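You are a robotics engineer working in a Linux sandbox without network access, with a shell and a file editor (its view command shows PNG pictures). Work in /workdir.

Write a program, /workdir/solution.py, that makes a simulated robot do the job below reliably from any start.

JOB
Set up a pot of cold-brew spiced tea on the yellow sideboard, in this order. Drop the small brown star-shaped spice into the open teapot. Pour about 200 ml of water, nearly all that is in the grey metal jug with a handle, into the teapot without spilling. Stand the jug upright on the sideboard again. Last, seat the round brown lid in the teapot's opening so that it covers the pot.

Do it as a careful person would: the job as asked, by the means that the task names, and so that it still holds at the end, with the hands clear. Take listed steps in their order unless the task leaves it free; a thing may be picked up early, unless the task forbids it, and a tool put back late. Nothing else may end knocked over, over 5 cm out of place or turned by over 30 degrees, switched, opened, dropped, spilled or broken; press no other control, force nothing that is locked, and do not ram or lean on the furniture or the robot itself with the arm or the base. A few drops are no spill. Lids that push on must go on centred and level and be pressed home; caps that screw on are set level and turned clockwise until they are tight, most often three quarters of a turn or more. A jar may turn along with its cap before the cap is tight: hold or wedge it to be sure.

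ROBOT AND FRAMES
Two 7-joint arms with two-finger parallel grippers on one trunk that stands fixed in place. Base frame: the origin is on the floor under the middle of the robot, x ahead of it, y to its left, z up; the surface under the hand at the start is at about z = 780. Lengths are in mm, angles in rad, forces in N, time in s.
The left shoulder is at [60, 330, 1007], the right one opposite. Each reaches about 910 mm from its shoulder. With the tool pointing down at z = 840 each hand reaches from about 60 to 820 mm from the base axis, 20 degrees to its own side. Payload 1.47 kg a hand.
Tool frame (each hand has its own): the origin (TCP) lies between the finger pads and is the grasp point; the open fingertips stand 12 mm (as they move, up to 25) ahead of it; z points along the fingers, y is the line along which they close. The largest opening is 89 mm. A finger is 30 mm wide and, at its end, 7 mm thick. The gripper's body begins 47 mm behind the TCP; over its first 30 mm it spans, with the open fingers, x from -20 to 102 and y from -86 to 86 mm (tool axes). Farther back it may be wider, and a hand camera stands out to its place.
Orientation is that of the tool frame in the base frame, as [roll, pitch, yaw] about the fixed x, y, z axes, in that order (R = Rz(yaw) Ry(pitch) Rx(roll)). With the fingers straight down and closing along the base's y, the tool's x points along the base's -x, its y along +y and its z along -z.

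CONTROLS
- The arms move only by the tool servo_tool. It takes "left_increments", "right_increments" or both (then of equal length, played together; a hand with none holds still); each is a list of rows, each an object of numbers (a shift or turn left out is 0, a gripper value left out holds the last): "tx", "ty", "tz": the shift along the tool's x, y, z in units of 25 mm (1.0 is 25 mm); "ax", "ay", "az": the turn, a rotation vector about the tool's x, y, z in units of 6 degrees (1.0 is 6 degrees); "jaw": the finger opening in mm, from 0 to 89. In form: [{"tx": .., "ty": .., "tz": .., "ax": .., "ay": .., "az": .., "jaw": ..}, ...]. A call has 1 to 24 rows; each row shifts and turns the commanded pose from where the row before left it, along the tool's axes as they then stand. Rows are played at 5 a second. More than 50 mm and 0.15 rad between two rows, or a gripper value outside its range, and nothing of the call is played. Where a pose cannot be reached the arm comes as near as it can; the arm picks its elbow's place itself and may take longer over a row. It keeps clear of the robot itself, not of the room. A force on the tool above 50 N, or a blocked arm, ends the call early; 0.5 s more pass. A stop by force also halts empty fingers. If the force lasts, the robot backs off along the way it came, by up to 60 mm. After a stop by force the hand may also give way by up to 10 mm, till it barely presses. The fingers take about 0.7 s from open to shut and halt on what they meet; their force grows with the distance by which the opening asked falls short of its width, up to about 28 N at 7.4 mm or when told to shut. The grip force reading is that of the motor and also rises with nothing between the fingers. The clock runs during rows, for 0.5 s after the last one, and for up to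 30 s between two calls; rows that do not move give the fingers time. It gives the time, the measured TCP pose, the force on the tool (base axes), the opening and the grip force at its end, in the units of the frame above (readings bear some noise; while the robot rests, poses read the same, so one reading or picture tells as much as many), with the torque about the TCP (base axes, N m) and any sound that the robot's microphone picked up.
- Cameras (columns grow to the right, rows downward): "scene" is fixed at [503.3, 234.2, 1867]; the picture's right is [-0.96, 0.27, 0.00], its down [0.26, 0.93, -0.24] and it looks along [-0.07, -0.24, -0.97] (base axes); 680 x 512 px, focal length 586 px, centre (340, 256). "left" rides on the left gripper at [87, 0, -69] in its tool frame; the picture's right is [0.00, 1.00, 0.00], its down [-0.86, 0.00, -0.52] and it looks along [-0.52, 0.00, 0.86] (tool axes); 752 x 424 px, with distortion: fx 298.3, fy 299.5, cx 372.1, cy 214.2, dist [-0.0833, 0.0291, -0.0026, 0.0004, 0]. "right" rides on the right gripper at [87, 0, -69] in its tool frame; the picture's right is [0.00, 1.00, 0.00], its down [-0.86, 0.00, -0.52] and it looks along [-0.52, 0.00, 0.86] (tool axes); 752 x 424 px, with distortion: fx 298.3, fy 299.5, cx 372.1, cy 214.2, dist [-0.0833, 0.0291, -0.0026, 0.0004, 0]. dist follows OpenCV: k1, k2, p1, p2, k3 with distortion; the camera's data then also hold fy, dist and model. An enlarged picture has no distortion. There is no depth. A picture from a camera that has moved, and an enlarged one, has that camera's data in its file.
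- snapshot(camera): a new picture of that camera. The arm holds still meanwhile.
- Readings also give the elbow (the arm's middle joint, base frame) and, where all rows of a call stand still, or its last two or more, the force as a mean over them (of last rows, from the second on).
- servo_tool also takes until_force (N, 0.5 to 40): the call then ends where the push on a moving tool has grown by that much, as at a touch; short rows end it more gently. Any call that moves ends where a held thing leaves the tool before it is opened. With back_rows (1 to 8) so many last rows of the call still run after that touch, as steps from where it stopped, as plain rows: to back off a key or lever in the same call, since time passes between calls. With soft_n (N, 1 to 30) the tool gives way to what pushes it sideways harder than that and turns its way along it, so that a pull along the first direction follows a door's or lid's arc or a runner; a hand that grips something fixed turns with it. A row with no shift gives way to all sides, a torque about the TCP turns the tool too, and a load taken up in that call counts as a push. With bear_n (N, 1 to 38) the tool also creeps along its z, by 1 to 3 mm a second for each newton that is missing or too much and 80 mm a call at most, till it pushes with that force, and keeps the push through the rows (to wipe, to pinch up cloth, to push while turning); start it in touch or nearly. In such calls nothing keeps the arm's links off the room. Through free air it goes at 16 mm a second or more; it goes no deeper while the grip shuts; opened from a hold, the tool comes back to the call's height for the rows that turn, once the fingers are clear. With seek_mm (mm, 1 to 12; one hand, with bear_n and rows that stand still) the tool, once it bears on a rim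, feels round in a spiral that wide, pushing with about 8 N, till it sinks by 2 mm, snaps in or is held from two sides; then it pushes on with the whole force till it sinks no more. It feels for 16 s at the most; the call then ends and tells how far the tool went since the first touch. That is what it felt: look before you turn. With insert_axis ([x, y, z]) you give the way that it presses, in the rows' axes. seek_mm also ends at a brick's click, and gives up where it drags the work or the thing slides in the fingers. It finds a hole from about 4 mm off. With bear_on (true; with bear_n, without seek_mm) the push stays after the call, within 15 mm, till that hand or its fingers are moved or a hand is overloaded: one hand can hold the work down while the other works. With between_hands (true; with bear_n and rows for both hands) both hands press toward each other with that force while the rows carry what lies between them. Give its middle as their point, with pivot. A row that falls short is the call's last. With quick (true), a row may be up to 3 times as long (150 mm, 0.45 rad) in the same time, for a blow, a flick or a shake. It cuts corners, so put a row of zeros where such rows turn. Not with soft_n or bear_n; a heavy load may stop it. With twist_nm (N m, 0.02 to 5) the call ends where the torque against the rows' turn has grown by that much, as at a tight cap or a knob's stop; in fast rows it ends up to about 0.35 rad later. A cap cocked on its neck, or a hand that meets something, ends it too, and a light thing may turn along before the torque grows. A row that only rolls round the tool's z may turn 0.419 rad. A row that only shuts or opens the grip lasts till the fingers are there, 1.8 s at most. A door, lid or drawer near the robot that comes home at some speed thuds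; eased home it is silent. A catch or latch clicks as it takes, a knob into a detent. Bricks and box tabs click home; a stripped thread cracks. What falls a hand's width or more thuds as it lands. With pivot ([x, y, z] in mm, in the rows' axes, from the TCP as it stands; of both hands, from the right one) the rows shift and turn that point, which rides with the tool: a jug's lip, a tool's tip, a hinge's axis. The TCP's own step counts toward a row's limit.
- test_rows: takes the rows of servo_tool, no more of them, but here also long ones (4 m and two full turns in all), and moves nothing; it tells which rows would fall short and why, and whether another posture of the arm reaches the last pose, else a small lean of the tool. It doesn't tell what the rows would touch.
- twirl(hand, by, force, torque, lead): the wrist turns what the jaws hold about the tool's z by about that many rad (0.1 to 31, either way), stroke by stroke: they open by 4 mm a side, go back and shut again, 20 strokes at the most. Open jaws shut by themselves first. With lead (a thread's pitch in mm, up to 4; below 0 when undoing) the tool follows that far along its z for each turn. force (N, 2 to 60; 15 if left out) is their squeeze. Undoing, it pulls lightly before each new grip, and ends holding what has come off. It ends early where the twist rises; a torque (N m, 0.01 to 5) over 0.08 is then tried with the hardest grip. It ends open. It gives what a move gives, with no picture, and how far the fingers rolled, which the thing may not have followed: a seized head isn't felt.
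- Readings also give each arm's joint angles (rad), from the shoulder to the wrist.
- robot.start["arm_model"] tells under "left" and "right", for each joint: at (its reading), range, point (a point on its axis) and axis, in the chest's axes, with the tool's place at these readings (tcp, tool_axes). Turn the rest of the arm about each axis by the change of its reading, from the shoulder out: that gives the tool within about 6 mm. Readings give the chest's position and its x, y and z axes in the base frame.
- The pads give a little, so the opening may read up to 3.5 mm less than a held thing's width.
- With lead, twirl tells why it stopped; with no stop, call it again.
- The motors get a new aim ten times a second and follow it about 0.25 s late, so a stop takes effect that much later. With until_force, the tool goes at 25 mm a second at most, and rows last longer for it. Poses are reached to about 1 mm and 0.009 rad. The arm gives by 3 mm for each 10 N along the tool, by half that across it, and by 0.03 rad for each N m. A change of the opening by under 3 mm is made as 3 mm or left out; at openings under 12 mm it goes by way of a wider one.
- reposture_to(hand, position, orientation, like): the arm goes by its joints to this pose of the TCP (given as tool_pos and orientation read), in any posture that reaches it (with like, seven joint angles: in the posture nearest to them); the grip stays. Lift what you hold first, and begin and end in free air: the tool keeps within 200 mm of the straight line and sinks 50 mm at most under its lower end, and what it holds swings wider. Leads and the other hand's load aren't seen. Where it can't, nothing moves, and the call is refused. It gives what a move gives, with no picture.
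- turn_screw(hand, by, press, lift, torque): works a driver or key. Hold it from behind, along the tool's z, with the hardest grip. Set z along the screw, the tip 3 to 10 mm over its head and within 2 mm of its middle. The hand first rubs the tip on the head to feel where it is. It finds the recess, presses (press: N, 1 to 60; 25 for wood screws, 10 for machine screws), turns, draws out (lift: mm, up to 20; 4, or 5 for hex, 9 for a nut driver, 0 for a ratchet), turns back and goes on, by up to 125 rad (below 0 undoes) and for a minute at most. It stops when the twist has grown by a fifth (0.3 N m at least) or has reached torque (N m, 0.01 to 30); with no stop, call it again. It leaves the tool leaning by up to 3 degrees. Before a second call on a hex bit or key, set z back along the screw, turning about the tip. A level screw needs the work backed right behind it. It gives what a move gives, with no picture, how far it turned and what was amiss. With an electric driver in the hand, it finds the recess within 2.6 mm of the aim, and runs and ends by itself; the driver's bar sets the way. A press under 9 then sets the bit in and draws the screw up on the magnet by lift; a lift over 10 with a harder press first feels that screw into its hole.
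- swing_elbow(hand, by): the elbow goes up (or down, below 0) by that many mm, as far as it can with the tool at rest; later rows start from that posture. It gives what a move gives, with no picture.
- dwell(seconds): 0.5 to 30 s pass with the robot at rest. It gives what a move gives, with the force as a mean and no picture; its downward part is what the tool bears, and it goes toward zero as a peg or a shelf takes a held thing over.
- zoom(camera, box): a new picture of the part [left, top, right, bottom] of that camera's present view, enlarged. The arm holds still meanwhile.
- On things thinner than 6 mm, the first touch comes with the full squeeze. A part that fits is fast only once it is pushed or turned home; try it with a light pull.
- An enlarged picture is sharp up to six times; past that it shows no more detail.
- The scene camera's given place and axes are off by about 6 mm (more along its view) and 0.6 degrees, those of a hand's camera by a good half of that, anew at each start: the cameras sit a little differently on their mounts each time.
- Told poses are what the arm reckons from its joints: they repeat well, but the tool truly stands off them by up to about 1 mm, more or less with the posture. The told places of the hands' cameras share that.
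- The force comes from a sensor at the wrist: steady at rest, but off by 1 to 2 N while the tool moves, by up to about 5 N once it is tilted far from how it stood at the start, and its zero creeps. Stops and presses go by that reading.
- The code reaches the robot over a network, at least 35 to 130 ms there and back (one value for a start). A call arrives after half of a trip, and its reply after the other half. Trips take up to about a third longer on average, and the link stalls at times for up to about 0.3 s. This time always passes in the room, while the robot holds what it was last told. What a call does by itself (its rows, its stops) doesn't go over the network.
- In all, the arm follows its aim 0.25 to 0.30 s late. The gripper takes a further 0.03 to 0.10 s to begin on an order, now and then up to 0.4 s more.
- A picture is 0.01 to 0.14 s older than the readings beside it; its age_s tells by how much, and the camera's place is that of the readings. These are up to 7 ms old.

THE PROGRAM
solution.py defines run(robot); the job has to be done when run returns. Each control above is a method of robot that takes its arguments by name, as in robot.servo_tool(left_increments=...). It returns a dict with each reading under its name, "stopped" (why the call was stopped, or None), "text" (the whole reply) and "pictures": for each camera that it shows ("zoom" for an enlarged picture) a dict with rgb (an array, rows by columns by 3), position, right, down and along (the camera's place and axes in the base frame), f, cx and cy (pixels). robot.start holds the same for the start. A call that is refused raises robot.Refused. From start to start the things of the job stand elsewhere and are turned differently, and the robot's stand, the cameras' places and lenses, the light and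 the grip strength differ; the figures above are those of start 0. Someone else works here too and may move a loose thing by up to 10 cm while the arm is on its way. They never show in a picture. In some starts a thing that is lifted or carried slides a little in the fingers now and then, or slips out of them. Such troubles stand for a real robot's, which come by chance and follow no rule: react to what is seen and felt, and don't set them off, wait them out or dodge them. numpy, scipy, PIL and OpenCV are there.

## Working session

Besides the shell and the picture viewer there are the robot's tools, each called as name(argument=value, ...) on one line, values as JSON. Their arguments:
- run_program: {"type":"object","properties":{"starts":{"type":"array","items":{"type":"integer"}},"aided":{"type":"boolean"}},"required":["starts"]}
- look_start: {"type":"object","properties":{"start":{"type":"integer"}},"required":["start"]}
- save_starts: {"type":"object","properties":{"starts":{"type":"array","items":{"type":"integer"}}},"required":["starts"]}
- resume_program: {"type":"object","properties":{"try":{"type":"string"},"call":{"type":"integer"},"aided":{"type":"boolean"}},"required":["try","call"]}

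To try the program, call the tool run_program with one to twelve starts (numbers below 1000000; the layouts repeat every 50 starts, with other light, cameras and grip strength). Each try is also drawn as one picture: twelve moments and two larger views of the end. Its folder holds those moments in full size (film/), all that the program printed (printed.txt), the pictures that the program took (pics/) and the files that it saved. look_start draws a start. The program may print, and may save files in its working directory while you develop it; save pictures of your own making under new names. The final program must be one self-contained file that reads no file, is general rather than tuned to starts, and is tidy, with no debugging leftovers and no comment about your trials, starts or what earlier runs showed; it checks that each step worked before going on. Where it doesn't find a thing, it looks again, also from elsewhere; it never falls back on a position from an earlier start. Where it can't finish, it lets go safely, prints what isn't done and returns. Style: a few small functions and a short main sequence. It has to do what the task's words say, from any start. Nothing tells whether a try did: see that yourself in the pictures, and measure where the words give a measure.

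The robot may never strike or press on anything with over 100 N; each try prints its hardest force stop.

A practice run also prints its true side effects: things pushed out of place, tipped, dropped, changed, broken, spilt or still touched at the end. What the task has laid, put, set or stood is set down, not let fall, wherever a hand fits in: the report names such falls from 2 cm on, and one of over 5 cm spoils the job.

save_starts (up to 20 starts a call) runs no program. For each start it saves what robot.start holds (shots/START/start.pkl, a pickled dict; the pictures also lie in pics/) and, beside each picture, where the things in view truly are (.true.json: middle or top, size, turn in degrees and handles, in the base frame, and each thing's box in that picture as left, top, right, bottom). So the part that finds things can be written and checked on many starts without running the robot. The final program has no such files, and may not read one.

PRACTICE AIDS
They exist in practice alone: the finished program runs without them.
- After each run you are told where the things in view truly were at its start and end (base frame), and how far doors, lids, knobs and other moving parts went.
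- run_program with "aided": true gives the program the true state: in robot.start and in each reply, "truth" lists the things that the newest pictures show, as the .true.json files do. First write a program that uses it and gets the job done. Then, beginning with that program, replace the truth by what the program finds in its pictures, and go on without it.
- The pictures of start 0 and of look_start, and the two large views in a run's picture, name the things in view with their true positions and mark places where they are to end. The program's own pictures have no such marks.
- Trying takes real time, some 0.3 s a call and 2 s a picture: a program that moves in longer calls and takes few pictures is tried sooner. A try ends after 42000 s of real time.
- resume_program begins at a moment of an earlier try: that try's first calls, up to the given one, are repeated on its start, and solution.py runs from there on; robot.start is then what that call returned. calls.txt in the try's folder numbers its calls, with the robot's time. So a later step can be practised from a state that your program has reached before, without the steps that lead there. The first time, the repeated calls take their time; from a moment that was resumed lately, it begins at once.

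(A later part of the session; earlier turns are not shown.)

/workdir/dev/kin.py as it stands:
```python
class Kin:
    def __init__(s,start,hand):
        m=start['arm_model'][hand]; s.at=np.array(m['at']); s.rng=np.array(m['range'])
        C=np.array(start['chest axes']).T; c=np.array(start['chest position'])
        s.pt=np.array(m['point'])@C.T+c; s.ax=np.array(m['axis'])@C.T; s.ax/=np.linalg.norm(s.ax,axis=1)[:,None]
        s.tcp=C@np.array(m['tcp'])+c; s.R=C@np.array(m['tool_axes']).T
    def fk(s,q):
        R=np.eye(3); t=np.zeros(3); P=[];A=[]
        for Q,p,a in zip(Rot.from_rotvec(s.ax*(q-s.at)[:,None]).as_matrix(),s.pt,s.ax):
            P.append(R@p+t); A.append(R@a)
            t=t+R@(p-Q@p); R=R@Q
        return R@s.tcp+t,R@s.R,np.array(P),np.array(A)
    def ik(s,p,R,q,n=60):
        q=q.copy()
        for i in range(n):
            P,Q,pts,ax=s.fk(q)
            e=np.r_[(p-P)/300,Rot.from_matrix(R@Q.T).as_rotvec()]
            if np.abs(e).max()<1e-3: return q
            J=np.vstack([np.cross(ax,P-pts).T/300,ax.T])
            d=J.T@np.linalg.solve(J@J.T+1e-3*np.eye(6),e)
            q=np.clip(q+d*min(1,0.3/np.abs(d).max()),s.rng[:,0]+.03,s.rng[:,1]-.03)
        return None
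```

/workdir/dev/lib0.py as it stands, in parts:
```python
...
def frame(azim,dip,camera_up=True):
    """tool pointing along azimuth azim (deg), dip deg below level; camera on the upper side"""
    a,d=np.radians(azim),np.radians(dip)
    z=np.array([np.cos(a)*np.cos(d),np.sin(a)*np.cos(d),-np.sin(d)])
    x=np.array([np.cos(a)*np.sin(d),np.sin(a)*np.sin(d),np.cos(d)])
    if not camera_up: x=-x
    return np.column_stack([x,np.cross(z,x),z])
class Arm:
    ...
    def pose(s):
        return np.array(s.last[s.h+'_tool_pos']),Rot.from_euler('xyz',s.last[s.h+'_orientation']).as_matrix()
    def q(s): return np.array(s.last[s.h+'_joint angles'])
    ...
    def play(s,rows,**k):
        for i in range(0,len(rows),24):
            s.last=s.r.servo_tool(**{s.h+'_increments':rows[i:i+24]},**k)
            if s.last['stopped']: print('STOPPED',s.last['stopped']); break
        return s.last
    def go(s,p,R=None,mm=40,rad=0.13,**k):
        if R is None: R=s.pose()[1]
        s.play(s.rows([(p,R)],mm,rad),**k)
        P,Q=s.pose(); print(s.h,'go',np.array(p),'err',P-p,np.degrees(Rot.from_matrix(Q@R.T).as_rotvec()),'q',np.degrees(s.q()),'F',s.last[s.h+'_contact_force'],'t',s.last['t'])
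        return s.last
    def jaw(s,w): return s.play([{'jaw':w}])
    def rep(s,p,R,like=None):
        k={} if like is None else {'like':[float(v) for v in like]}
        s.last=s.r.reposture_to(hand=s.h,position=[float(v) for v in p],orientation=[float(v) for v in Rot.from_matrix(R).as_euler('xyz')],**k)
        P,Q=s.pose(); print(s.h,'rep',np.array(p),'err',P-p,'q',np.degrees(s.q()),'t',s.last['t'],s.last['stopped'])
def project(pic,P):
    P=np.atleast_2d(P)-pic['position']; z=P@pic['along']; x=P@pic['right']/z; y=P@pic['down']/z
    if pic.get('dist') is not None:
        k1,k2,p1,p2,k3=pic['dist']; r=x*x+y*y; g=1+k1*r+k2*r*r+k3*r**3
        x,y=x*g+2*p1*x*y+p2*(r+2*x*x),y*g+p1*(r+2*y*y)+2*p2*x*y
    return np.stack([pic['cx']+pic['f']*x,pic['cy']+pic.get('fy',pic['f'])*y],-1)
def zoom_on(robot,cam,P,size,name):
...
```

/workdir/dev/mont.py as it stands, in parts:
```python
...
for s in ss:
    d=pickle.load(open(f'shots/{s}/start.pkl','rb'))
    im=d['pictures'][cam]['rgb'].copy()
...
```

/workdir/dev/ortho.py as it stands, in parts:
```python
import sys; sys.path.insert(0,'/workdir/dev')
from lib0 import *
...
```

resume_program(try="runs/004_start1", call=13, aided=true)

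```text
start 1: the program ran to its end; ended at 72 s after 45 calls; force stops 0; side effects: none; picture: runs/006_start1/film.png
truly, at the start (base frame, mm): star anise middle [373.0, 99.0, 784.0], turned -48.0 degrees; teapot middle [664.0, 71.0, 839.0], turned -48.0 degrees; pewter jug middle [396.0, -115.0, 850.0], turned 174.0 degrees; yellow sideboard top top [555.0, 355.0, 780.0], turned -90.0 degrees; teapot lid middle [336.0, 225.0, 800.0], turned -151.0 degrees; right buffet lamp middle [560.0, -320.0, 1180.0], turned -180.0 degrees; parsley plant middle [500.0, 380.0, 889.0], turned -90.0 degrees
truly, at the end (base frame, mm): star anise middle [373.0, 99.0, 784.0], turned -48.0 degrees; teapot middle [664.0, 71.0, 839.0], turned -48.0 degrees; pewter jug middle [474.0, -88.0, 850.0], turned -171.0 degrees; teapot lid middle [336.0, 225.0, 800.0], turned -151.0 degrees; right buffet lamp middle [560.0, -320.0, 1180.0], turned -180.0 degrees; yellow sideboard ring drawer middle [461.0, -182.0, 664.0], slid to 0.0 (shut 0.0, open 323.0); parsley plant middle [500.0, 380.0, 889.0], turned -90.0 degrees; right buffet lamp cord middle [720.0, -373.0, 786.0]
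truly, parts that move: yellow sideboard ring drawer slides from 0 (shut) to 323 (open) mm: 0 at the start, 0 to 0 on the way, 0 at the end
right go [ 442.2 -100.9  953.3] err [ 0.2 -0.6 -1.1] [0. 0. 0.] q [ 13.1 -20.2  10.1 160.  -40.7  -6.5  41.5] F [1.4, -0.2, -6.6] t 22.4
15 [1.34, -0.28, -6.59] [-0.1, 0.13, 0.12] 80.8 [425.0, -84.0, 913.0] 177.0 15 None
30 [0.88, -0.52, -5.82] [-0.29, 0.09, 0.09] 80.8 [421.0, -76.0, 920.0] 179.0 30 None
45 [0.65, -0.32, -5.68] [-0.4, 0.03, 0.08] 80.8 [417.0, -70.0, 930.0] -176.0 45 None
60 [0.8, -0.71, -5.5] [-0.47, 0.0, 0.13] 80.8 [416.0, -65.0, 941.0] -171.0 60 None
0 [1.31, -0.59, -6.76] [0.0, 0.19, 0.11] 80.8 [429.0, -96.0, 910.0] 176.0 0 None
5 [0.9, -0.58, -7.05] [0.04, 0.08, 0.07] 80.8 [426.0, -97.0, 909.0] 176.0 5 None
10 [1.08, -0.37, -6.78] [0.04, 0.09, 0.06] 80.8 [423.0, -99.0, 911.0] 176.0 10 None
15 [0.95, -0.32, -6.84] [0.05, 0.05, 0.04] 80.8 [421.0, -99.0, 912.0] 175.0 15 None
20 [0.72, -0.42, -6.83] [-0.02, 0.17, 0.02] 77.7 [438.0, -92.0, 907.0] -179.0 3 None
25 [0.82, -0.38, -7.14] [0.0, 0.16, 0.03] 77.7 [435.0, -94.0, 907.0] -179.0 8 None
30 [0.54, -0.39, -6.75] [0.02, 0.1, 0.02] 77.7 [431.0, -96.0, 907.0] -179.0 13 None
35 [0.53, -0.27, -6.85] [0.03, 0.08, 0.0] 77.7 [428.0, -98.0, 908.0] 180.0 18 None
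40 [0.15, 0.15, -7.09] [-0.03, -0.02, -0.01] 77.7 [425.0, -99.0, 909.0] 180.0 22 None
45 [0.05, -0.34, -0.36] [0.04, 0.02, -0.01] 0.0 [474.0, -88.0, 850.0] -171.0 0 stopped in row 3 (right hand): the held thing left the tool; the commanded pose is now the measured one
```

```bash
cd /workdir; cat dev/lib0.py dev/kin.py > solution.py; cat >> solution.py <<'E'
def truth(rep,name):
    return ([t for t in rep['truth'] if t['name']==name]+[None])[0]
def run(robot):
    import io,contextlib
    R=Arm(robot,'right'); R.last=robot.dwell(seconds=1)
    p,F=R.pose(); h=np.array([np.cos(.436),np.sin(.436),0]); y=np.array([-h[1],h[0],0])
    lip=F.T@(8*h-42*y+[0,0,29])
    R.go(p+[40,30,100],mm=15)
    az=-10; F=frame(az,45); h=np.array([np.cos(np.radians(az)),np.sin(np.radians(az)),0]); y=np.array([-h[1],h[0],0])
    tgt=np.array([666,68,899+55])+12*y
    R.go(tgt+[0,0,110]-F@lip,F,mm=15,rad=.05)
    for th in (30,55,60,65,70,75,80,85,90,95,100,105,110,50,0):
        G=Rot.from_rotvec(h*np.radians(th)).as_matrix()@F
        with contextlib.redirect_stdout(io.StringIO()): R.go(tgt+[0,0,max(0,65-th)*1.7]-G@lip,G,mm=15,rad=.03 if th>55 else .06)
        if R.last['stopped']: print(R.last['stopped']); return
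        s=robot.snapshot(camera='right'); j=truth(s,'pewter jug')
        if th in (75,85,95): zoom_on(robot,'scene',tgt,330,'p%d'%th)
        d=robot.dwell(seconds=2)
        print(th,d['right_mean force'],d['right_wrist_torque'],d['right_grip_width'],j['centre'],j['yaw'],j['tilt'],np.degrees(R.q()),R.pose()[0]+R.pose()[1]@lip)
    R.go(R.pose()[0]+[-150,-100,0],mm=15)
    robot.snapshot(camera='scene')
    zoom_on(robot,'scene',tgt,330,'pend')
E
```

```text
(no output)
```

resume_program(try="runs/004_start1", call=13, aided=true)

```text
start 1: the program ran to its end; ended at 85 s after 46 calls; force stops 0; side effects: pewter jug tipped; spilled 19 ml or g; pewter jug is still touched; something was spilt; picture: runs/007_start1/film.png
truly, at the start (base frame, mm): star anise middle [373.0, 99.0, 784.0], turned -48.0 degrees; teapot middle [664.0, 71.0, 839.0], turned -48.0 degrees; pewter jug middle [396.0, -115.0, 850.0], turned 174.0 degrees; yellow sideboard top top [555.0, 355.0, 780.0], turned -90.0 degrees; teapot lid middle [336.0, 225.0, 800.0], turned -151.0 degrees; right buffet lamp middle [560.0, -320.0, 1180.0], turned -180.0 degrees; parsley plant middle [500.0, 380.0, 889.0], turned -90.0 degrees
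truly, at the end (base frame, mm): star anise middle [373.0, 99.0, 784.0], turned -48.0 degrees; teapot middle [664.0, 71.0, 839.0], turned -48.0 degrees; pewter jug middle [664.0, 140.0, 1041.0], turned 175.0 degrees; yellow sideboard top top [555.0, 355.0, 780.0], turned -90.0 degrees; teapot lid middle [336.0, 225.0, 800.0], turned -151.0 degrees; parsley plant middle [500.0, 380.0, 889.0], turned -90.0 degrees; right buffet lamp middle [560.0, -320.0, 1180.0], turned -180.0 degrees
truly, parts that move: yellow sideboard ring drawer slides from 0 (shut) to 323 (open) mm: 0 at the start, 0 to 0 on the way, 0 at the end; yellow sideboard linen drawer slides from 0 (shut) to 323 (open) mm: 0 at the start, 0 to 0 on the way, 0 at the end
.3, 0.19, 0.13] 80.8 [667.0, 171.0, 970.0] 152.0 54 [  10.1   37.6   31.8   87.2 -123.1   16.2  173.1] [667.3  79.1 969.5]
60 [1.13, -0.59, -6.93] [-0.3, 0.15, 0.14] 80.8 [668.0, 173.0, 973.0] 154.0 60 [  -4.6   45.9   53.1   90.4 -135.7   25.6  175. ] [667.9  80.7 963.5]
65 [1.4, -0.62, -6.65] [-0.35, 0.19, 0.17] 80.8 [668.0, 170.0, 971.0] 157.0 65 [ -13.1   55.7   66.    93.4 -146.5   31.7  175.7] [668.7  79.9 953.8]
70 [0.88, -0.63, -6.78] [-0.35, 0.14, 0.12] 80.8 [667.0, 169.0, 978.0] 159.0 69 [ -17.5   63.5   73.7   95.8 -154.    36.1  175.6] [668.3  80.5 954.3]
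p75 [83, 124, 346, 387] (512, 680, 3) {'position': array([ 576.1,  332. , 1808.2]), 'right': array([-1. ,  0.3,  0. ]), 'down': array([ 0.3,  0.9, -0.2]), 'along': array([-0.1, -0.2, -1. ]), 'f': 1369.3, 'cx': 584.3, 'cy': 257.0, 'age_s': 0.103}
75 [1.19, -0.58, -6.14] [-0.34, 0.17, 0.16] 80.8 [666.0, 166.0, 985.0] 161.0 75 [ -20.9   71.5   79.6   97.8 -160.6   38.6  175.7] [667.7  79.6 953.4]
80 [0.81, -0.62, -5.82] [-0.3, 0.12, 0.12] 80.8 [666.0, 163.0, 993.0] 164.0 79 [ -22.9   79.6   84.4   99.3 -167.9   40.5  175.4] [668.   79.9 955. ]
p85 [83, 124, 346, 387] (512, 680, 3) {'position': array([ 576.1,  332. , 1808.2]), 'right': array([-1. ,  0.3,  0. ]), 'down': array([ 0.3,  0.9, -0.2]), 'along': array([-0.1, -0.2, -1. ]), 'f': 1369.3, 'cx': 584.3, 'cy': 257.0, 'age_s': 0.078}
85 [1.05, -0.69, -5.02] [-0.31, 0.13, 0.16] 80.8 [665.0, 160.0, 1000.0] 167.0 85 [ -24.3   87.6   88.2  100.1 -175.    40.6  175.6] [668.6  79.9 954.4]
90 [0.93, -0.73, -5.03] [-0.28, 0.08, 0.17] 80.8 [665.0, 157.0, 1008.0] 168.0 87 [ -24.9   89.4   89.7  100.6 -175.4   40.6  176. ] [667.1  79.1 958.6]
p95 [83, 124, 346, 387] (512, 680, 3) {'position': array([ 576.1,  332. , 1808.2]), 'right': array([-1. ,  0.3,  0. ]), 'down': array([ 0.3,  0.9, -0.2]), 'along': array([-0.1, -0.2, -1. ]), 'f': 1369.3, 'cx': 584.3, 'cy': 257.0, 'age_s': 0.091}
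95 [1.17, -0.65, -4.65] [-0.3, 0.12, 0.16] 80.8 [665.0, 154.0, 1014.0] 169.0 88 [ -25.3   90.6   90.8  100.9 -175.3   40.4  176. ] [666.8  77.9 962.8]
100 [1.01, -0.71, -4.88] [-0.26, 0.08, 0.13] 80.8 [665.0, 150.0, 1023.0] 170.0 90 [ -25.9   92.8   92.7  101.4 -175.1   40.4  176. ] [665.5  76.4 968.2]
105 [0.89, -0.7, -4.61] [-0.25, 0.07, 0.15] 80.8 [666.0, 143.0, 1034.0] 173.0 94 [ -26.8   96.3   95.   101.6 -175.2   38.7  175.9] [665.4  72.8 974.3]
stopped in row 10 (right hand): the arm was blocked (forearm on something outside); the commanded pose is now the measured one
```

```bash
cd /workdir/runs/007_start1; head -3 printed.txt | cut -c1-250; python3 -c "
from PIL import Image
import numpy as np,glob
p=sorted(glob.glob('pics/*right.png')); print(p)
ims=[np.array(Image.open(a))[...,:3] for a in [p[-9],p[-8],p[-7],p[-6],p[-5],p[-4],'p75.png','p85.png','p95.png']]
ims=[np.pad(i,((0,512-i.shape[0]),(0,752-i.shape[1]),(0,0))) for i in ims]
Image.fromarray(np.vstack([np.hstack(ims[i:i+3]) for i in range(0,9,3)])).resize((1692,1152)).save('/tmp/m.png')"
```

```text
right go [ 452.2  -90.9 1023.3] err [-1.1  0.1 -0.4] [ 0.1 -0.4  0. ] q [ 36.1 -27.2  -7.5 153.2 -33.1  10.1  33.5] F [1.5, -0.2, -6.5] t 23.0
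right go [ 667.5  122.4 1034.8] err [ 0.8  0.2 -1.1] [-0.3  0.2  0.3] q [ 39.7  41.1  10.   61.8 -51.3  59.4  75.6] F [1.0, -0.3, -7.6] t 28.6
30 [1.32, -0.09, -6.92] [-0.21, 0.19, 0.03] 80.8 [666.0, 163.0, 976.0] 144.0 30 [ 34.5  32.3   5.   85.2 -59.5  22.3 108.4] [ 667.8   79.6 1013.2]
['pics/025_right.png', 'pics/029_right.png', 'pics/033_right.png', 'pics/037_right.png', 'pics/040_right.png', 'pics/044_right.png', 'pics/049_right.png', 'pics/053_right.png', 'pics/058_right.png', 'pics/062_right.png', 'pics/068_right.png', 'pics/072_right.png']
```

View /tmp/m.png

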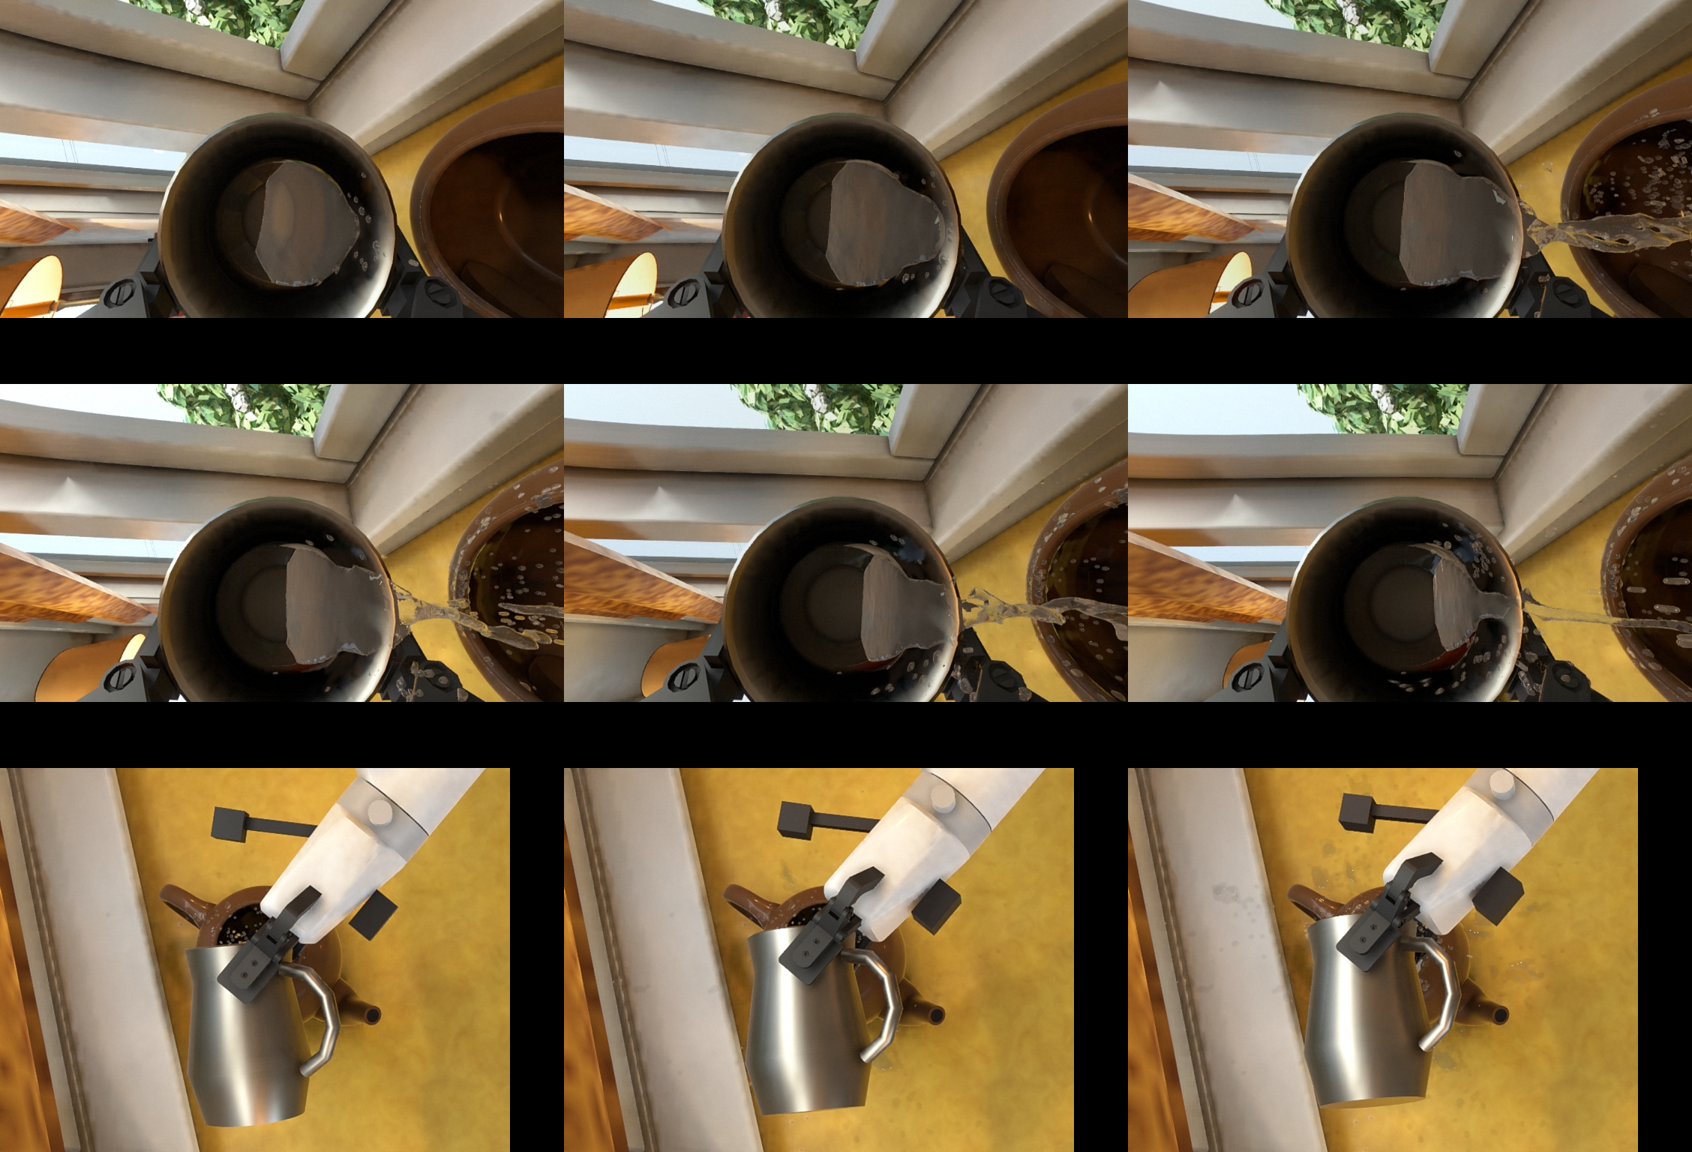

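```bash
cd /workdir; cat dev/lib0.py dev/kin.py > solution.py; cat >> solution.py <<'E'
def truth(rep,name):
    return ([t for t in rep['truth'] if t['name']==name]+[None])[0]
def unit(a): return np.array([np.cos(np.radians(a)),np.sin(np.radians(a)),0])
Z=np.array([0,0,1.])
def pinch(az,lean,side):
    r=unit(az); l=np.radians(lean); z=-Z*np.cos(l)+r*np.sin(l); y=side*(r*np.cos(l)+Z*np.sin(l))
    return np.column_stack([np.cross(y,z),y,z])
def run(robot):
    import io,contextlib
    R=Arm(robot,'right'); L=Arm(robot,'left')
    L.go([300,330,1200])
    j=truth(robot.start,'pewter jug')
    for depth,lean in ((28,-7),(45,0),(38,-4)):
        c=np.array(j['centre'])-23.5*unit(j['yaw']); c[2]=921
        az=j['yaw']-110
        F=pinch(az,lean,1)
        p=c+41*unit(az)+F[:,2]*(depth-25)
        with contextlib.redirect_stdout(io.StringIO()):
            R.go(p+[0,0,80],F); R.jaw(30)
        R.go(p,F,mm=10,until_force=8)
        R.jaw(0); R.play([{}]*2)
        def rep(tag):
            d=robot.dwell(seconds=1)
            s=robot.snapshot(camera='right'); j=truth(s,'pewter jug')
            print(tag,d['right_mean force'],d['right_wrist_torque'],d['right_grip_width'],j['centre'],j['yaw'],j['tilt'],j['foot_top_z'],R.last['stopped'],np.degrees(R.q()))
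            return j
        rep('gripped %d %d'%(depth,lean))
        for th,up in ((0,20),(20,40),(40,50),(60,60),(0,30)):
            with contextlib.redirect_stdout(io.StringIO()): R.go(p+[0,0,up]+th*unit(az),pinch(az,lean+th,1),mm=10,rad=.05)
            rep(th)
            if th==60: zoom_on(robot,'scene',p,330,'p%d'%depth)
        with contextlib.redirect_stdout(io.StringIO()):
            R.go(p,F,mm=5,until_force=8); R.jaw(30); R.go(p+[0,0,80],F)
        j=rep('released')
E
```

```text
(no output)
```

run_program(starts=[1], aided=true)

```text
start 1: the program ran to its end; ended at 114 s after 88 calls; force stops 0; side effects: none; picture: runs/008_start1/film.png
truly, at the start (base frame, mm): star anise middle [373.0, 99.0, 784.0], turned -48.0 degrees; teapot middle [664.0, 71.0, 839.0], turned -48.0 degrees; pewter jug middle [396.0, -115.0, 850.0], turned 174.0 degrees; yellow sideboard top top [555.0, 355.0, 780.0], turned -90.0 degrees; teapot lid middle [336.0, 225.0, 800.0], turned -151.0 degrees; right buffet lamp middle [560.0, -320.0, 1180.0], turned -180.0 degrees; parsley plant middle [500.0, 380.0, 889.0], turned -90.0 degrees
truly, at the end (base frame, mm): star anise middle [373.0, 99.0, 784.0], turned -48.0 degrees; teapot middle [664.0, 71.0, 839.0], turned -48.0 degrees; pewter jug middle [409.0, -107.0, 850.0], turned -177.0 degrees; teapot lid middle [336.0, 225.0, 800.0], turned -151.0 degrees; right buffet lamp middle [560.0, -320.0, 1180.0], turned -180.0 degrees; yellow sideboard ring drawer middle [461.0, -182.0, 664.0], slid to 0.0 (shut 0.0, open 323.0); parsley plant middle [500.0, 380.0, 889.0], turned -90.0 degrees
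truly, parts that move: yellow sideboard ring drawer slides from 0 (shut) to 323 (open) mm: 0 at the start, 0 to 0 on the way, 0 at the end
3.4  124.8    0.2   54.6 -123.2]
20 [0.56, -0.34, -6.24] [0.07, 0.02, 0.01] 10.7 [419.0, -72.0, 880.0] 178.0 20 [789.0, 970.0] None [  57.    -8.1  -25.1  135.1   13.7   36.9 -135.2]
40 [0.51, -0.53, -5.89] [-0.14, 0.1, 0.05] 10.7 [435.0, -33.0, 885.0] 174.0 40 [785.0, 984.0] None [  72.7  -13.   -38.8  142.9   46.    19.1 -165. ]
60 [0.86, -0.61, -5.38] [-0.39, 0.2, 0.12] 10.7 [453.0, 7.0, 898.0] 168.0 61 [801.0, 995.0] None [ 115.7  -46.6  -77.1  149.9   36.   -12.2 -174.7]
p45 [237, 0, 472, 236] (512, 680, 3) {'position': array([ 576.1,  332. , 1808.2]), 'right': array([-1. ,  0.3,  0. ]), 'down': array([ 0.3,  0.9, -0.2]), 'along': array([-0.1, -0.2, -1. ]), 'f': 1525.9, 'cx': 308.5, 'cy': 555.4, 'age_s': 0.082}
0 [0.27, -0.19, -6.66] [0.24, -0.09, -0.01] 10.7 [404.0, -109.0, 881.0] 179.0 1 [809.0, 952.0] None [  73.5   -0.8  -39.8  123.9    0.    56.  -123.3]
released [0.2, -0.15, -0.43] [0.02, 0.01, -0.02] 29.6 [404.0, -109.0, 850.0] 179.0 0 [780.0, 921.0] None [  72.1   -3.9  -37.4  118.1   -2.6   65.  -121.1]
right go [441.9 -72.  908. ] err [ 1.5 -0.3 -0.4] [0.2 0.1 0.1] q [  70.     5.8  -36.   120.9    1.5   57.6 -126. ] F [-0.2, 0.1, -0.5] t 82.1
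gripped 38 -4 [0.11, -2.78, 0.46] [0.05, -0.05, 0.02] 10.1 [408.0, -108.0, 851.0] -177.0 0 [780.0, 921.0] None [  70.     6.   -36.   120.6    1.2   58.1 -125.8]
0 [0.02, -0.42, -7.09] [0.29, -0.11, -0.02] 10.1 [407.0, -106.0, 869.0] -177.0 2 [797.0, 942.0] None [  70.     3.5  -35.6  119.7    0.1   60.3 -124.8]
20 [0.18, -0.44, -6.67] [0.13, -0.03, -0.01] 10.1 [422.0, -69.0, 878.0] -179.0 20 [787.0, 969.0] None [  69.    -6.8  -36.   130.4    7.2   42.7 -131. ]
40 [0.48, -0.09, -5.76] [-0.21, 0.1, 0.03] 10.1 [438.0, -24.0, 885.0] 177.0 40 [784.0, 985.0] None [  81.   -14.   -47.4  140.5   29.4   22.3 -151.9]
60 [0.81, -0.73, -5.69] [-0.36, 0.2, 0.11] 10.1 [456.0, 17.0, 900.0] 171.0 60 [801.0, 998.0] None [ 112.9  -39.1  -74.8  147.    36.7   -3.9 -171.4]
p38 [235, 0, 472, 238] (512, 680, 3) {'position': array([ 576.1,  332. , 1808.2]), 'right': array([-1. ,  0.3,  0. ]), 'down': array([ 0.3,  0.9, -0.2]), 'along': array([-0.1, -0.2, -1. ]), 'f': 1513.1, 'cx': 311.0, 'cy': 550.7, 'age_s': 0.093}
0 [-0.12, 0.05, -7.17] [0.22, -0.13, -0.01] 10.1 [406.0, -106.0, 880.0] -177.0 2 [807.0, 953.0] None [  77.8    2.9  -43.1  118.7   -0.5   62.3 -124.2]
released [-0.09, -0.37, -0.38] [0.04, -0.02, -0.01] 29.6 [409.0, -107.0, 850.0] -177.0 0 [780.0, 921.0] None [  75.9    0.   -40.9  113.1   -2.4   70.1 -123.2]
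```

```bash
cd /workdir/runs/008_start1; grep -v '^p[0-9]' printed.txt | head -14 | cut -c1-200; python3 -c "
from PIL import Image
import numpy as np,glob
p=sorted(glob.glob('pics/*right.png'))
ims=[np.array(Image.open(a))[...,:3] for a in [p[1],p[2],p[5],p[10],'p28.png','p45.png']]
ims=[np.pad(i,((0,512-i.shape[0]),(0,752-i.shape[1]),(0,0))) for i in ims]
Image.fromarray(np.vstack([np.hstack(ims[i:i+3]) for i in range(0,6,3)])).resize((1692,768)).save('/tmp/m.png')"
```

```text
left go [ 300  330 1200] err [ 0.  -0.3 -1. ] [-0.2 -0.   0. ] q [  61.4  -48.8  -26.   109.2  -21.3  114.9 -145.7] F [0.0, -0.4, -0.1] t 1.4
right go [437.2 -80.9 918. ] err [ 0.9 -0.4 -0.2] [ 0.  -0.1 -0.1] q [  42.4    4.3   -7.7  119.2   -3.2   62.5 -117.5] F [0.0, 0.0, 0.4] t 8.3
gripped 28 -7 [0.2, -0.44, 0.2] [-0.19, 0.14, 0.04] 8.4 [399.0, -114.0, 850.0] 177.0 0 [780.0, 921.0] None [  42.5    4.6   -7.6  118.8   -3.4   63.1 -117.5]
0 [-0.06, -0.22, -7.48] [0.23, -0.15, -0.01] 8.4 [399.0, -111.0, 869.0] 177.0 2 [795.0, 942.0] None [  42.3    2.5   -7.4  117.9   -3.3   65.3 -117.4]
20 [0.49, 0.06, -6.77] [0.02, 0.0, 0.0] 8.4 [420.0, -71.0, 878.0] 175.0 22 [786.0, 970.0] None [  41.2   -6.7   -8.8  129.3    7.9   46.7 -126.5]
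40 [0.82, -0.04, -5.94] [-0.21, 0.16, 0.04] 8.4 [440.0, -29.0, 886.0] 172.0 40 [786.0, 986.0] None [  46.4  -11.9  -13.9  139.8   32.3   26.9 -147.7]
60 [0.96, -0.38, -5.66] [-0.42, 0.26, 0.1] 8.4 [461.0, 14.0, 904.0] 165.0 61 [806.0, 1001.0] None [ 102.3  -28.4  -62.6  145.9   51.8    0.3 -174.1]
0 [-0.14, -0.2, -7.22] [0.25, -0.15, -0.02] 8.4 [400.0, -111.0, 879.0] 177.0 2 [805.0, 952.0] None [  60.4    1.9  -25.9  117.2   -2.2   66.1 -118.6]
released [-0.23, 0.07, -0.33] [-0.05, -0.02, -0.01] 30.0 [400.0, -113.0, 850.0] 177.0 0 [780.0, 921.0] None [  59.1    0.4  -24.1  110.3   -3.3   75.4 -118.1]
right go [439.5 -76.5 901. ] err [-0.7  0.1 -0.4] [-0.1 -0.1 -0.2] q [  57.4    2.1  -23.7  126.3    1.    51.7 -123.7] F [0.2, -0.5, 0.0] t 45.8
gripped 45 0 [0.3, -1.39, 0.05] [-0.2, 0.13, 0.06] 10.7 [403.0, -109.0, 850.0] 179.0 0 [780.0, 921.0] None [  57.4    2.4  -23.7  126.     0.9   52.2 -123.8]
0 [-0.01, -0.11, -7.14] [0.23, -0.13, -0.02] 10.7 [403.0, -108.0, 871.0] 179.0 1 [800.0, 943.0] None [  57.1    0.1  -23.4  124.8    0.2   54.6 -123.2]
20 [0.56, -0.34, -6.24] [0.07, 0.02, 0.01] 10.7 [419.0, -72.0, 880.0] 178.0 20 [789.0, 970.0] None [  57.    -8.1  -25.1  135.1   13.7   36.9 -135.2]
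40 [0.51, -0.53, -5.89] [-0.14, 0.1, 0.05] 10.7 [435.0, -33.0, 885.0] 174.0 40 [785.0, 984.0] None [  72.7  -13.   -38.8  142.9   46.    19.1 -165. ]
```

View /tmp/m.png

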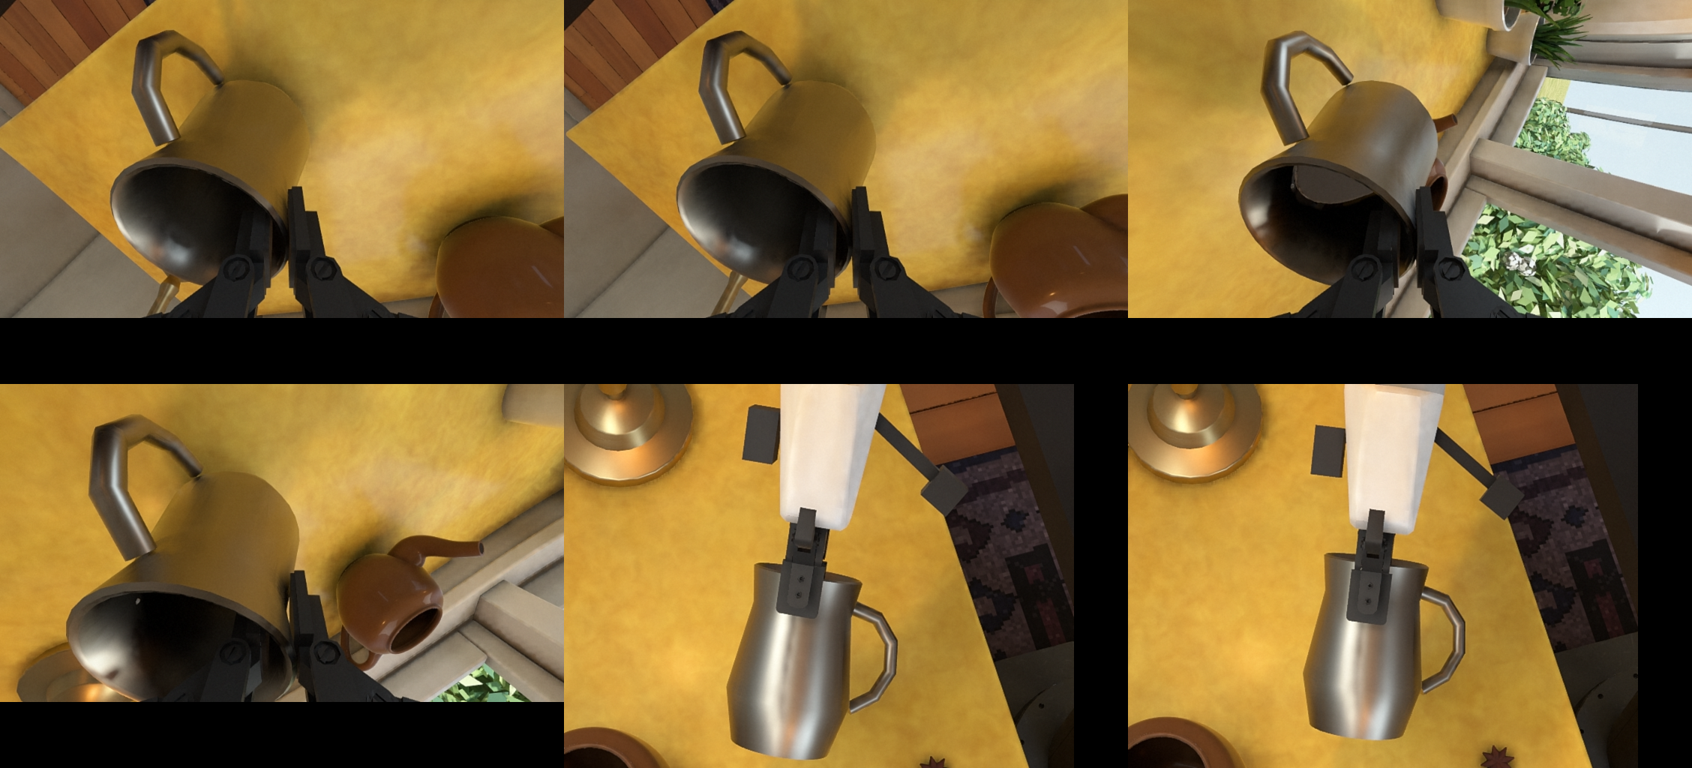

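```bash
cd /workdir; python3 - <<'E'
import sys,json; sys.path.insert(0,'/workdir/dev')
from lib0 import *
def plane(pic,y,x0=400,x1=1000,z0=700,z1=1650,k=.8):
    X,Z=np.meshgrid(np.arange(x0,x1,1/k),np.arange(z1,z0,-1/k))
    return X,Z
# rectify at several heights from two cameras and blend: edges agree at their true height
def top(pic,z,x0,x1,y0,y1,k):
    Y,X=np.meshgrid(np.arange(y1,y0,-1/k),np.arange(x1,x0,-1/k))
    P=np.stack([X,Y,0*X+z],-1)
    uv=project(pic,P.reshape(-1,3)).reshape(*X.shape,2).astype(np.float32)-0.5
    return cv2.remap(pic['rgb'],uv[...,0],uv[...,1],cv2.INTER_LINEAR)
rows=[]
for z in (780,820,860,900):
    ims=[]
    for s,c in ((3,'scene'),(11,'scene'),(3,'right')):
        d=pickle.load(open(f'shots/{s}/start.pkl','rb'))['pictures'][c]
        dy=50 if s==3 else 0
        im=top(d,z,650,950,-200+dy,350+dy,1).copy()
        for x in range(650,950,50): cv2.line(im,(0,950-x),(550,950-x),(0,255,255),1); cv2.putText(im,f'{x} z{z}',(0,950-x),0,0.4,(255,0,0))
        ims.append(im)
    rows.append(np.hstack(ims))
Image.fromarray(np.vstack(rows)).save('/tmp/m.png')
E
```

```text
(no output)
```

View /tmp/m.png

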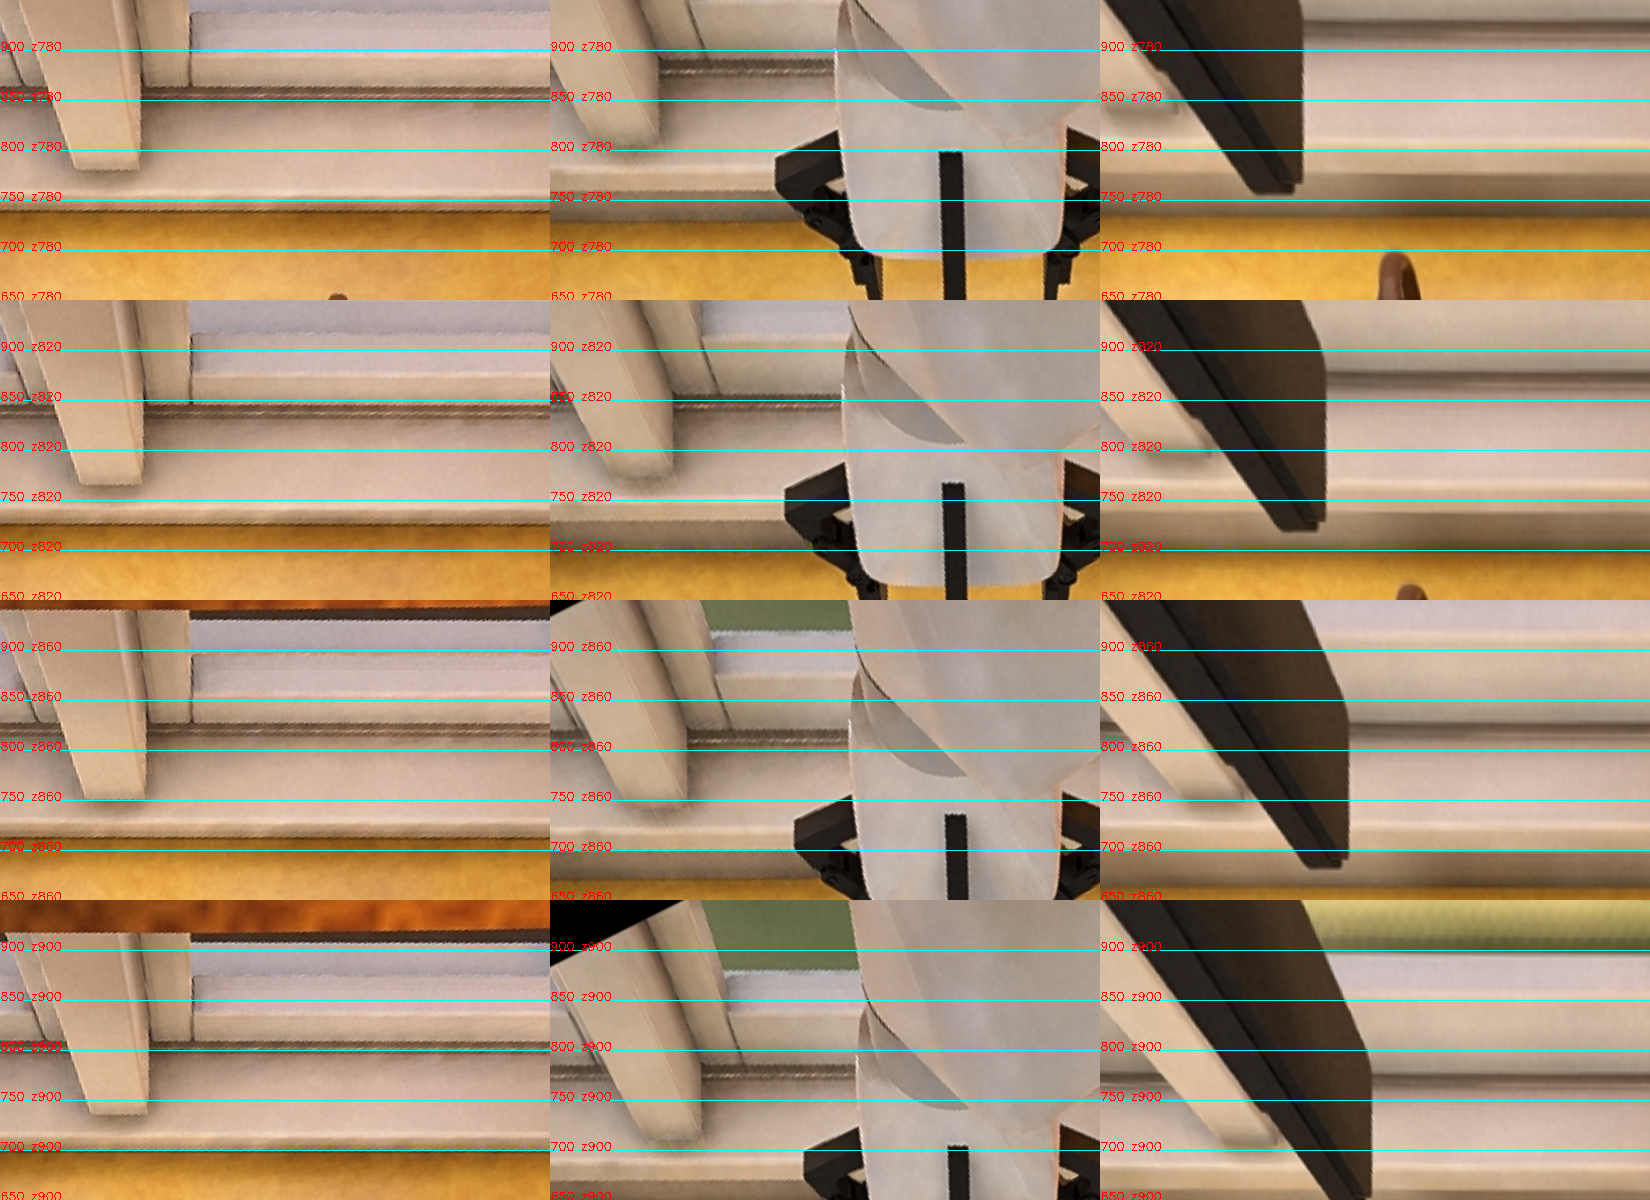

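```bash
cd /workdir; cat dev/lib0.py dev/kin.py > solution.py; cat >> solution.py <<'E'
import io,contextlib
def truth(rep,name):
    return ([t for t in rep['truth'] if t['name']==name]+[None])[0]
def unit(a): return np.array([np.cos(np.radians(a)),np.sin(np.radians(a)),0])
Z=np.array([0,0,1.])
def pinch(az,lean,side):
    r=unit(az); l=np.radians(lean); z=-Z*np.cos(l)+r*np.sin(l); y=side*(r*np.cos(l)+Z*np.sin(l))
    return np.column_stack([np.cross(y,z),y,z])
def outline(robot,R,name):
    p,F=R.pose()
    with contextlib.redirect_stdout(io.StringIO()): z=zoom_on(robot,'scene',p-130*F[:,2],420,name)
    pickle.dump((z,p,F),open(name+'.pkl','wb'))
def run(robot):
    R=Arm(robot,'right'); L=Arm(robot,'left')
    L.go([250,400,1200])
    for az in (150,90,35): R.go([420,-80,1150],frame(az,90))
    R.go([560,20,1120],frame(35,0)); outline(robot,R,'o_yz89')
    R.jaw(45); outline(robot,R,'o_yz45')
    R.jaw(8); outline(robot,R,'o_yz8')
    R.go([560,20,1120],pinch(35,90,-1)); outline(robot,R,'o_xz')
    R.go([420,-80,1100],pinch(35,0,-1)); R.jaw(36)
    j=truth(robot.start,'pewter jug'); t=truth(robot.start,'teapot')
    pot=np.array(t['centre'])+3.7*unit(t['yaw']); pot[2]=899
    c=np.array(j['centre'])-23.5*unit(j['yaw']); c[2]=921
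    az=j['yaw']+70
    F=pinch(az,0,-1); p=c+37.5*unit(az)-20*Z
    R.go(p+[0,0,80],F); robot.snapshot(camera='right')
    R.go(p,F,mm=10,until_force=8); R.jaw(0); R.play([{}]*2)
    print(robot.dwell(seconds=3)['right_mean force'])
    R.go(p+[0,0,150],mm=15)
    print(robot.dwell(seconds=3)['right_mean force'])
    a=50; lip=np.array([0,79,-20.])
    tgt=pot+8*unit(a)
    G=pinch(a,45,-1); R.go(tgt+120*Z-40*unit(a)-G@lip,G,mm=15,rad=.05)
    for th in (60,68,73,78,83,88,93,98,103,60):
        G=pinch(a,th,-1); up=max(12,141*np.cos(np.radians(th))+10)
        with contextlib.redirect_stdout(io.StringIO()): R.go(tgt+up*Z-G@lip,G,mm=10,rad=.012 if th>68 else .04)
        if R.last['stopped']: print(R.last['stopped']); return
        s=robot.snapshot(camera='right'); j=truth(s,'pewter jug')
        d=robot.dwell(seconds=2)
        print(th,d['right_mean force'],d['right_wrist_torque'],d['right_grip_width'],j['centre'],j['yaw'],j['tilt'],np.degrees(R.q()),R.pose()[0]+R.pose()[1]@lip)
    R.go(p+[0,0,150],F,mm=15,rad=.06)
    print(robot.dwell(seconds=3)['right_mean force'])
    R.go(p+[0,0,10],F,mm=15)
    R.go(p-[0,0,10],F,mm=3,until_force=6); R.jaw(36); R.go(p+[0,0,80],F)
    print(robot.dwell(seconds=3)['right_mean force'])
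    with contextlib.redirect_stdout(io.StringIO()): zoom_on(robot,'scene',pot,400,'pend')
E
```

```text
(no output)
```

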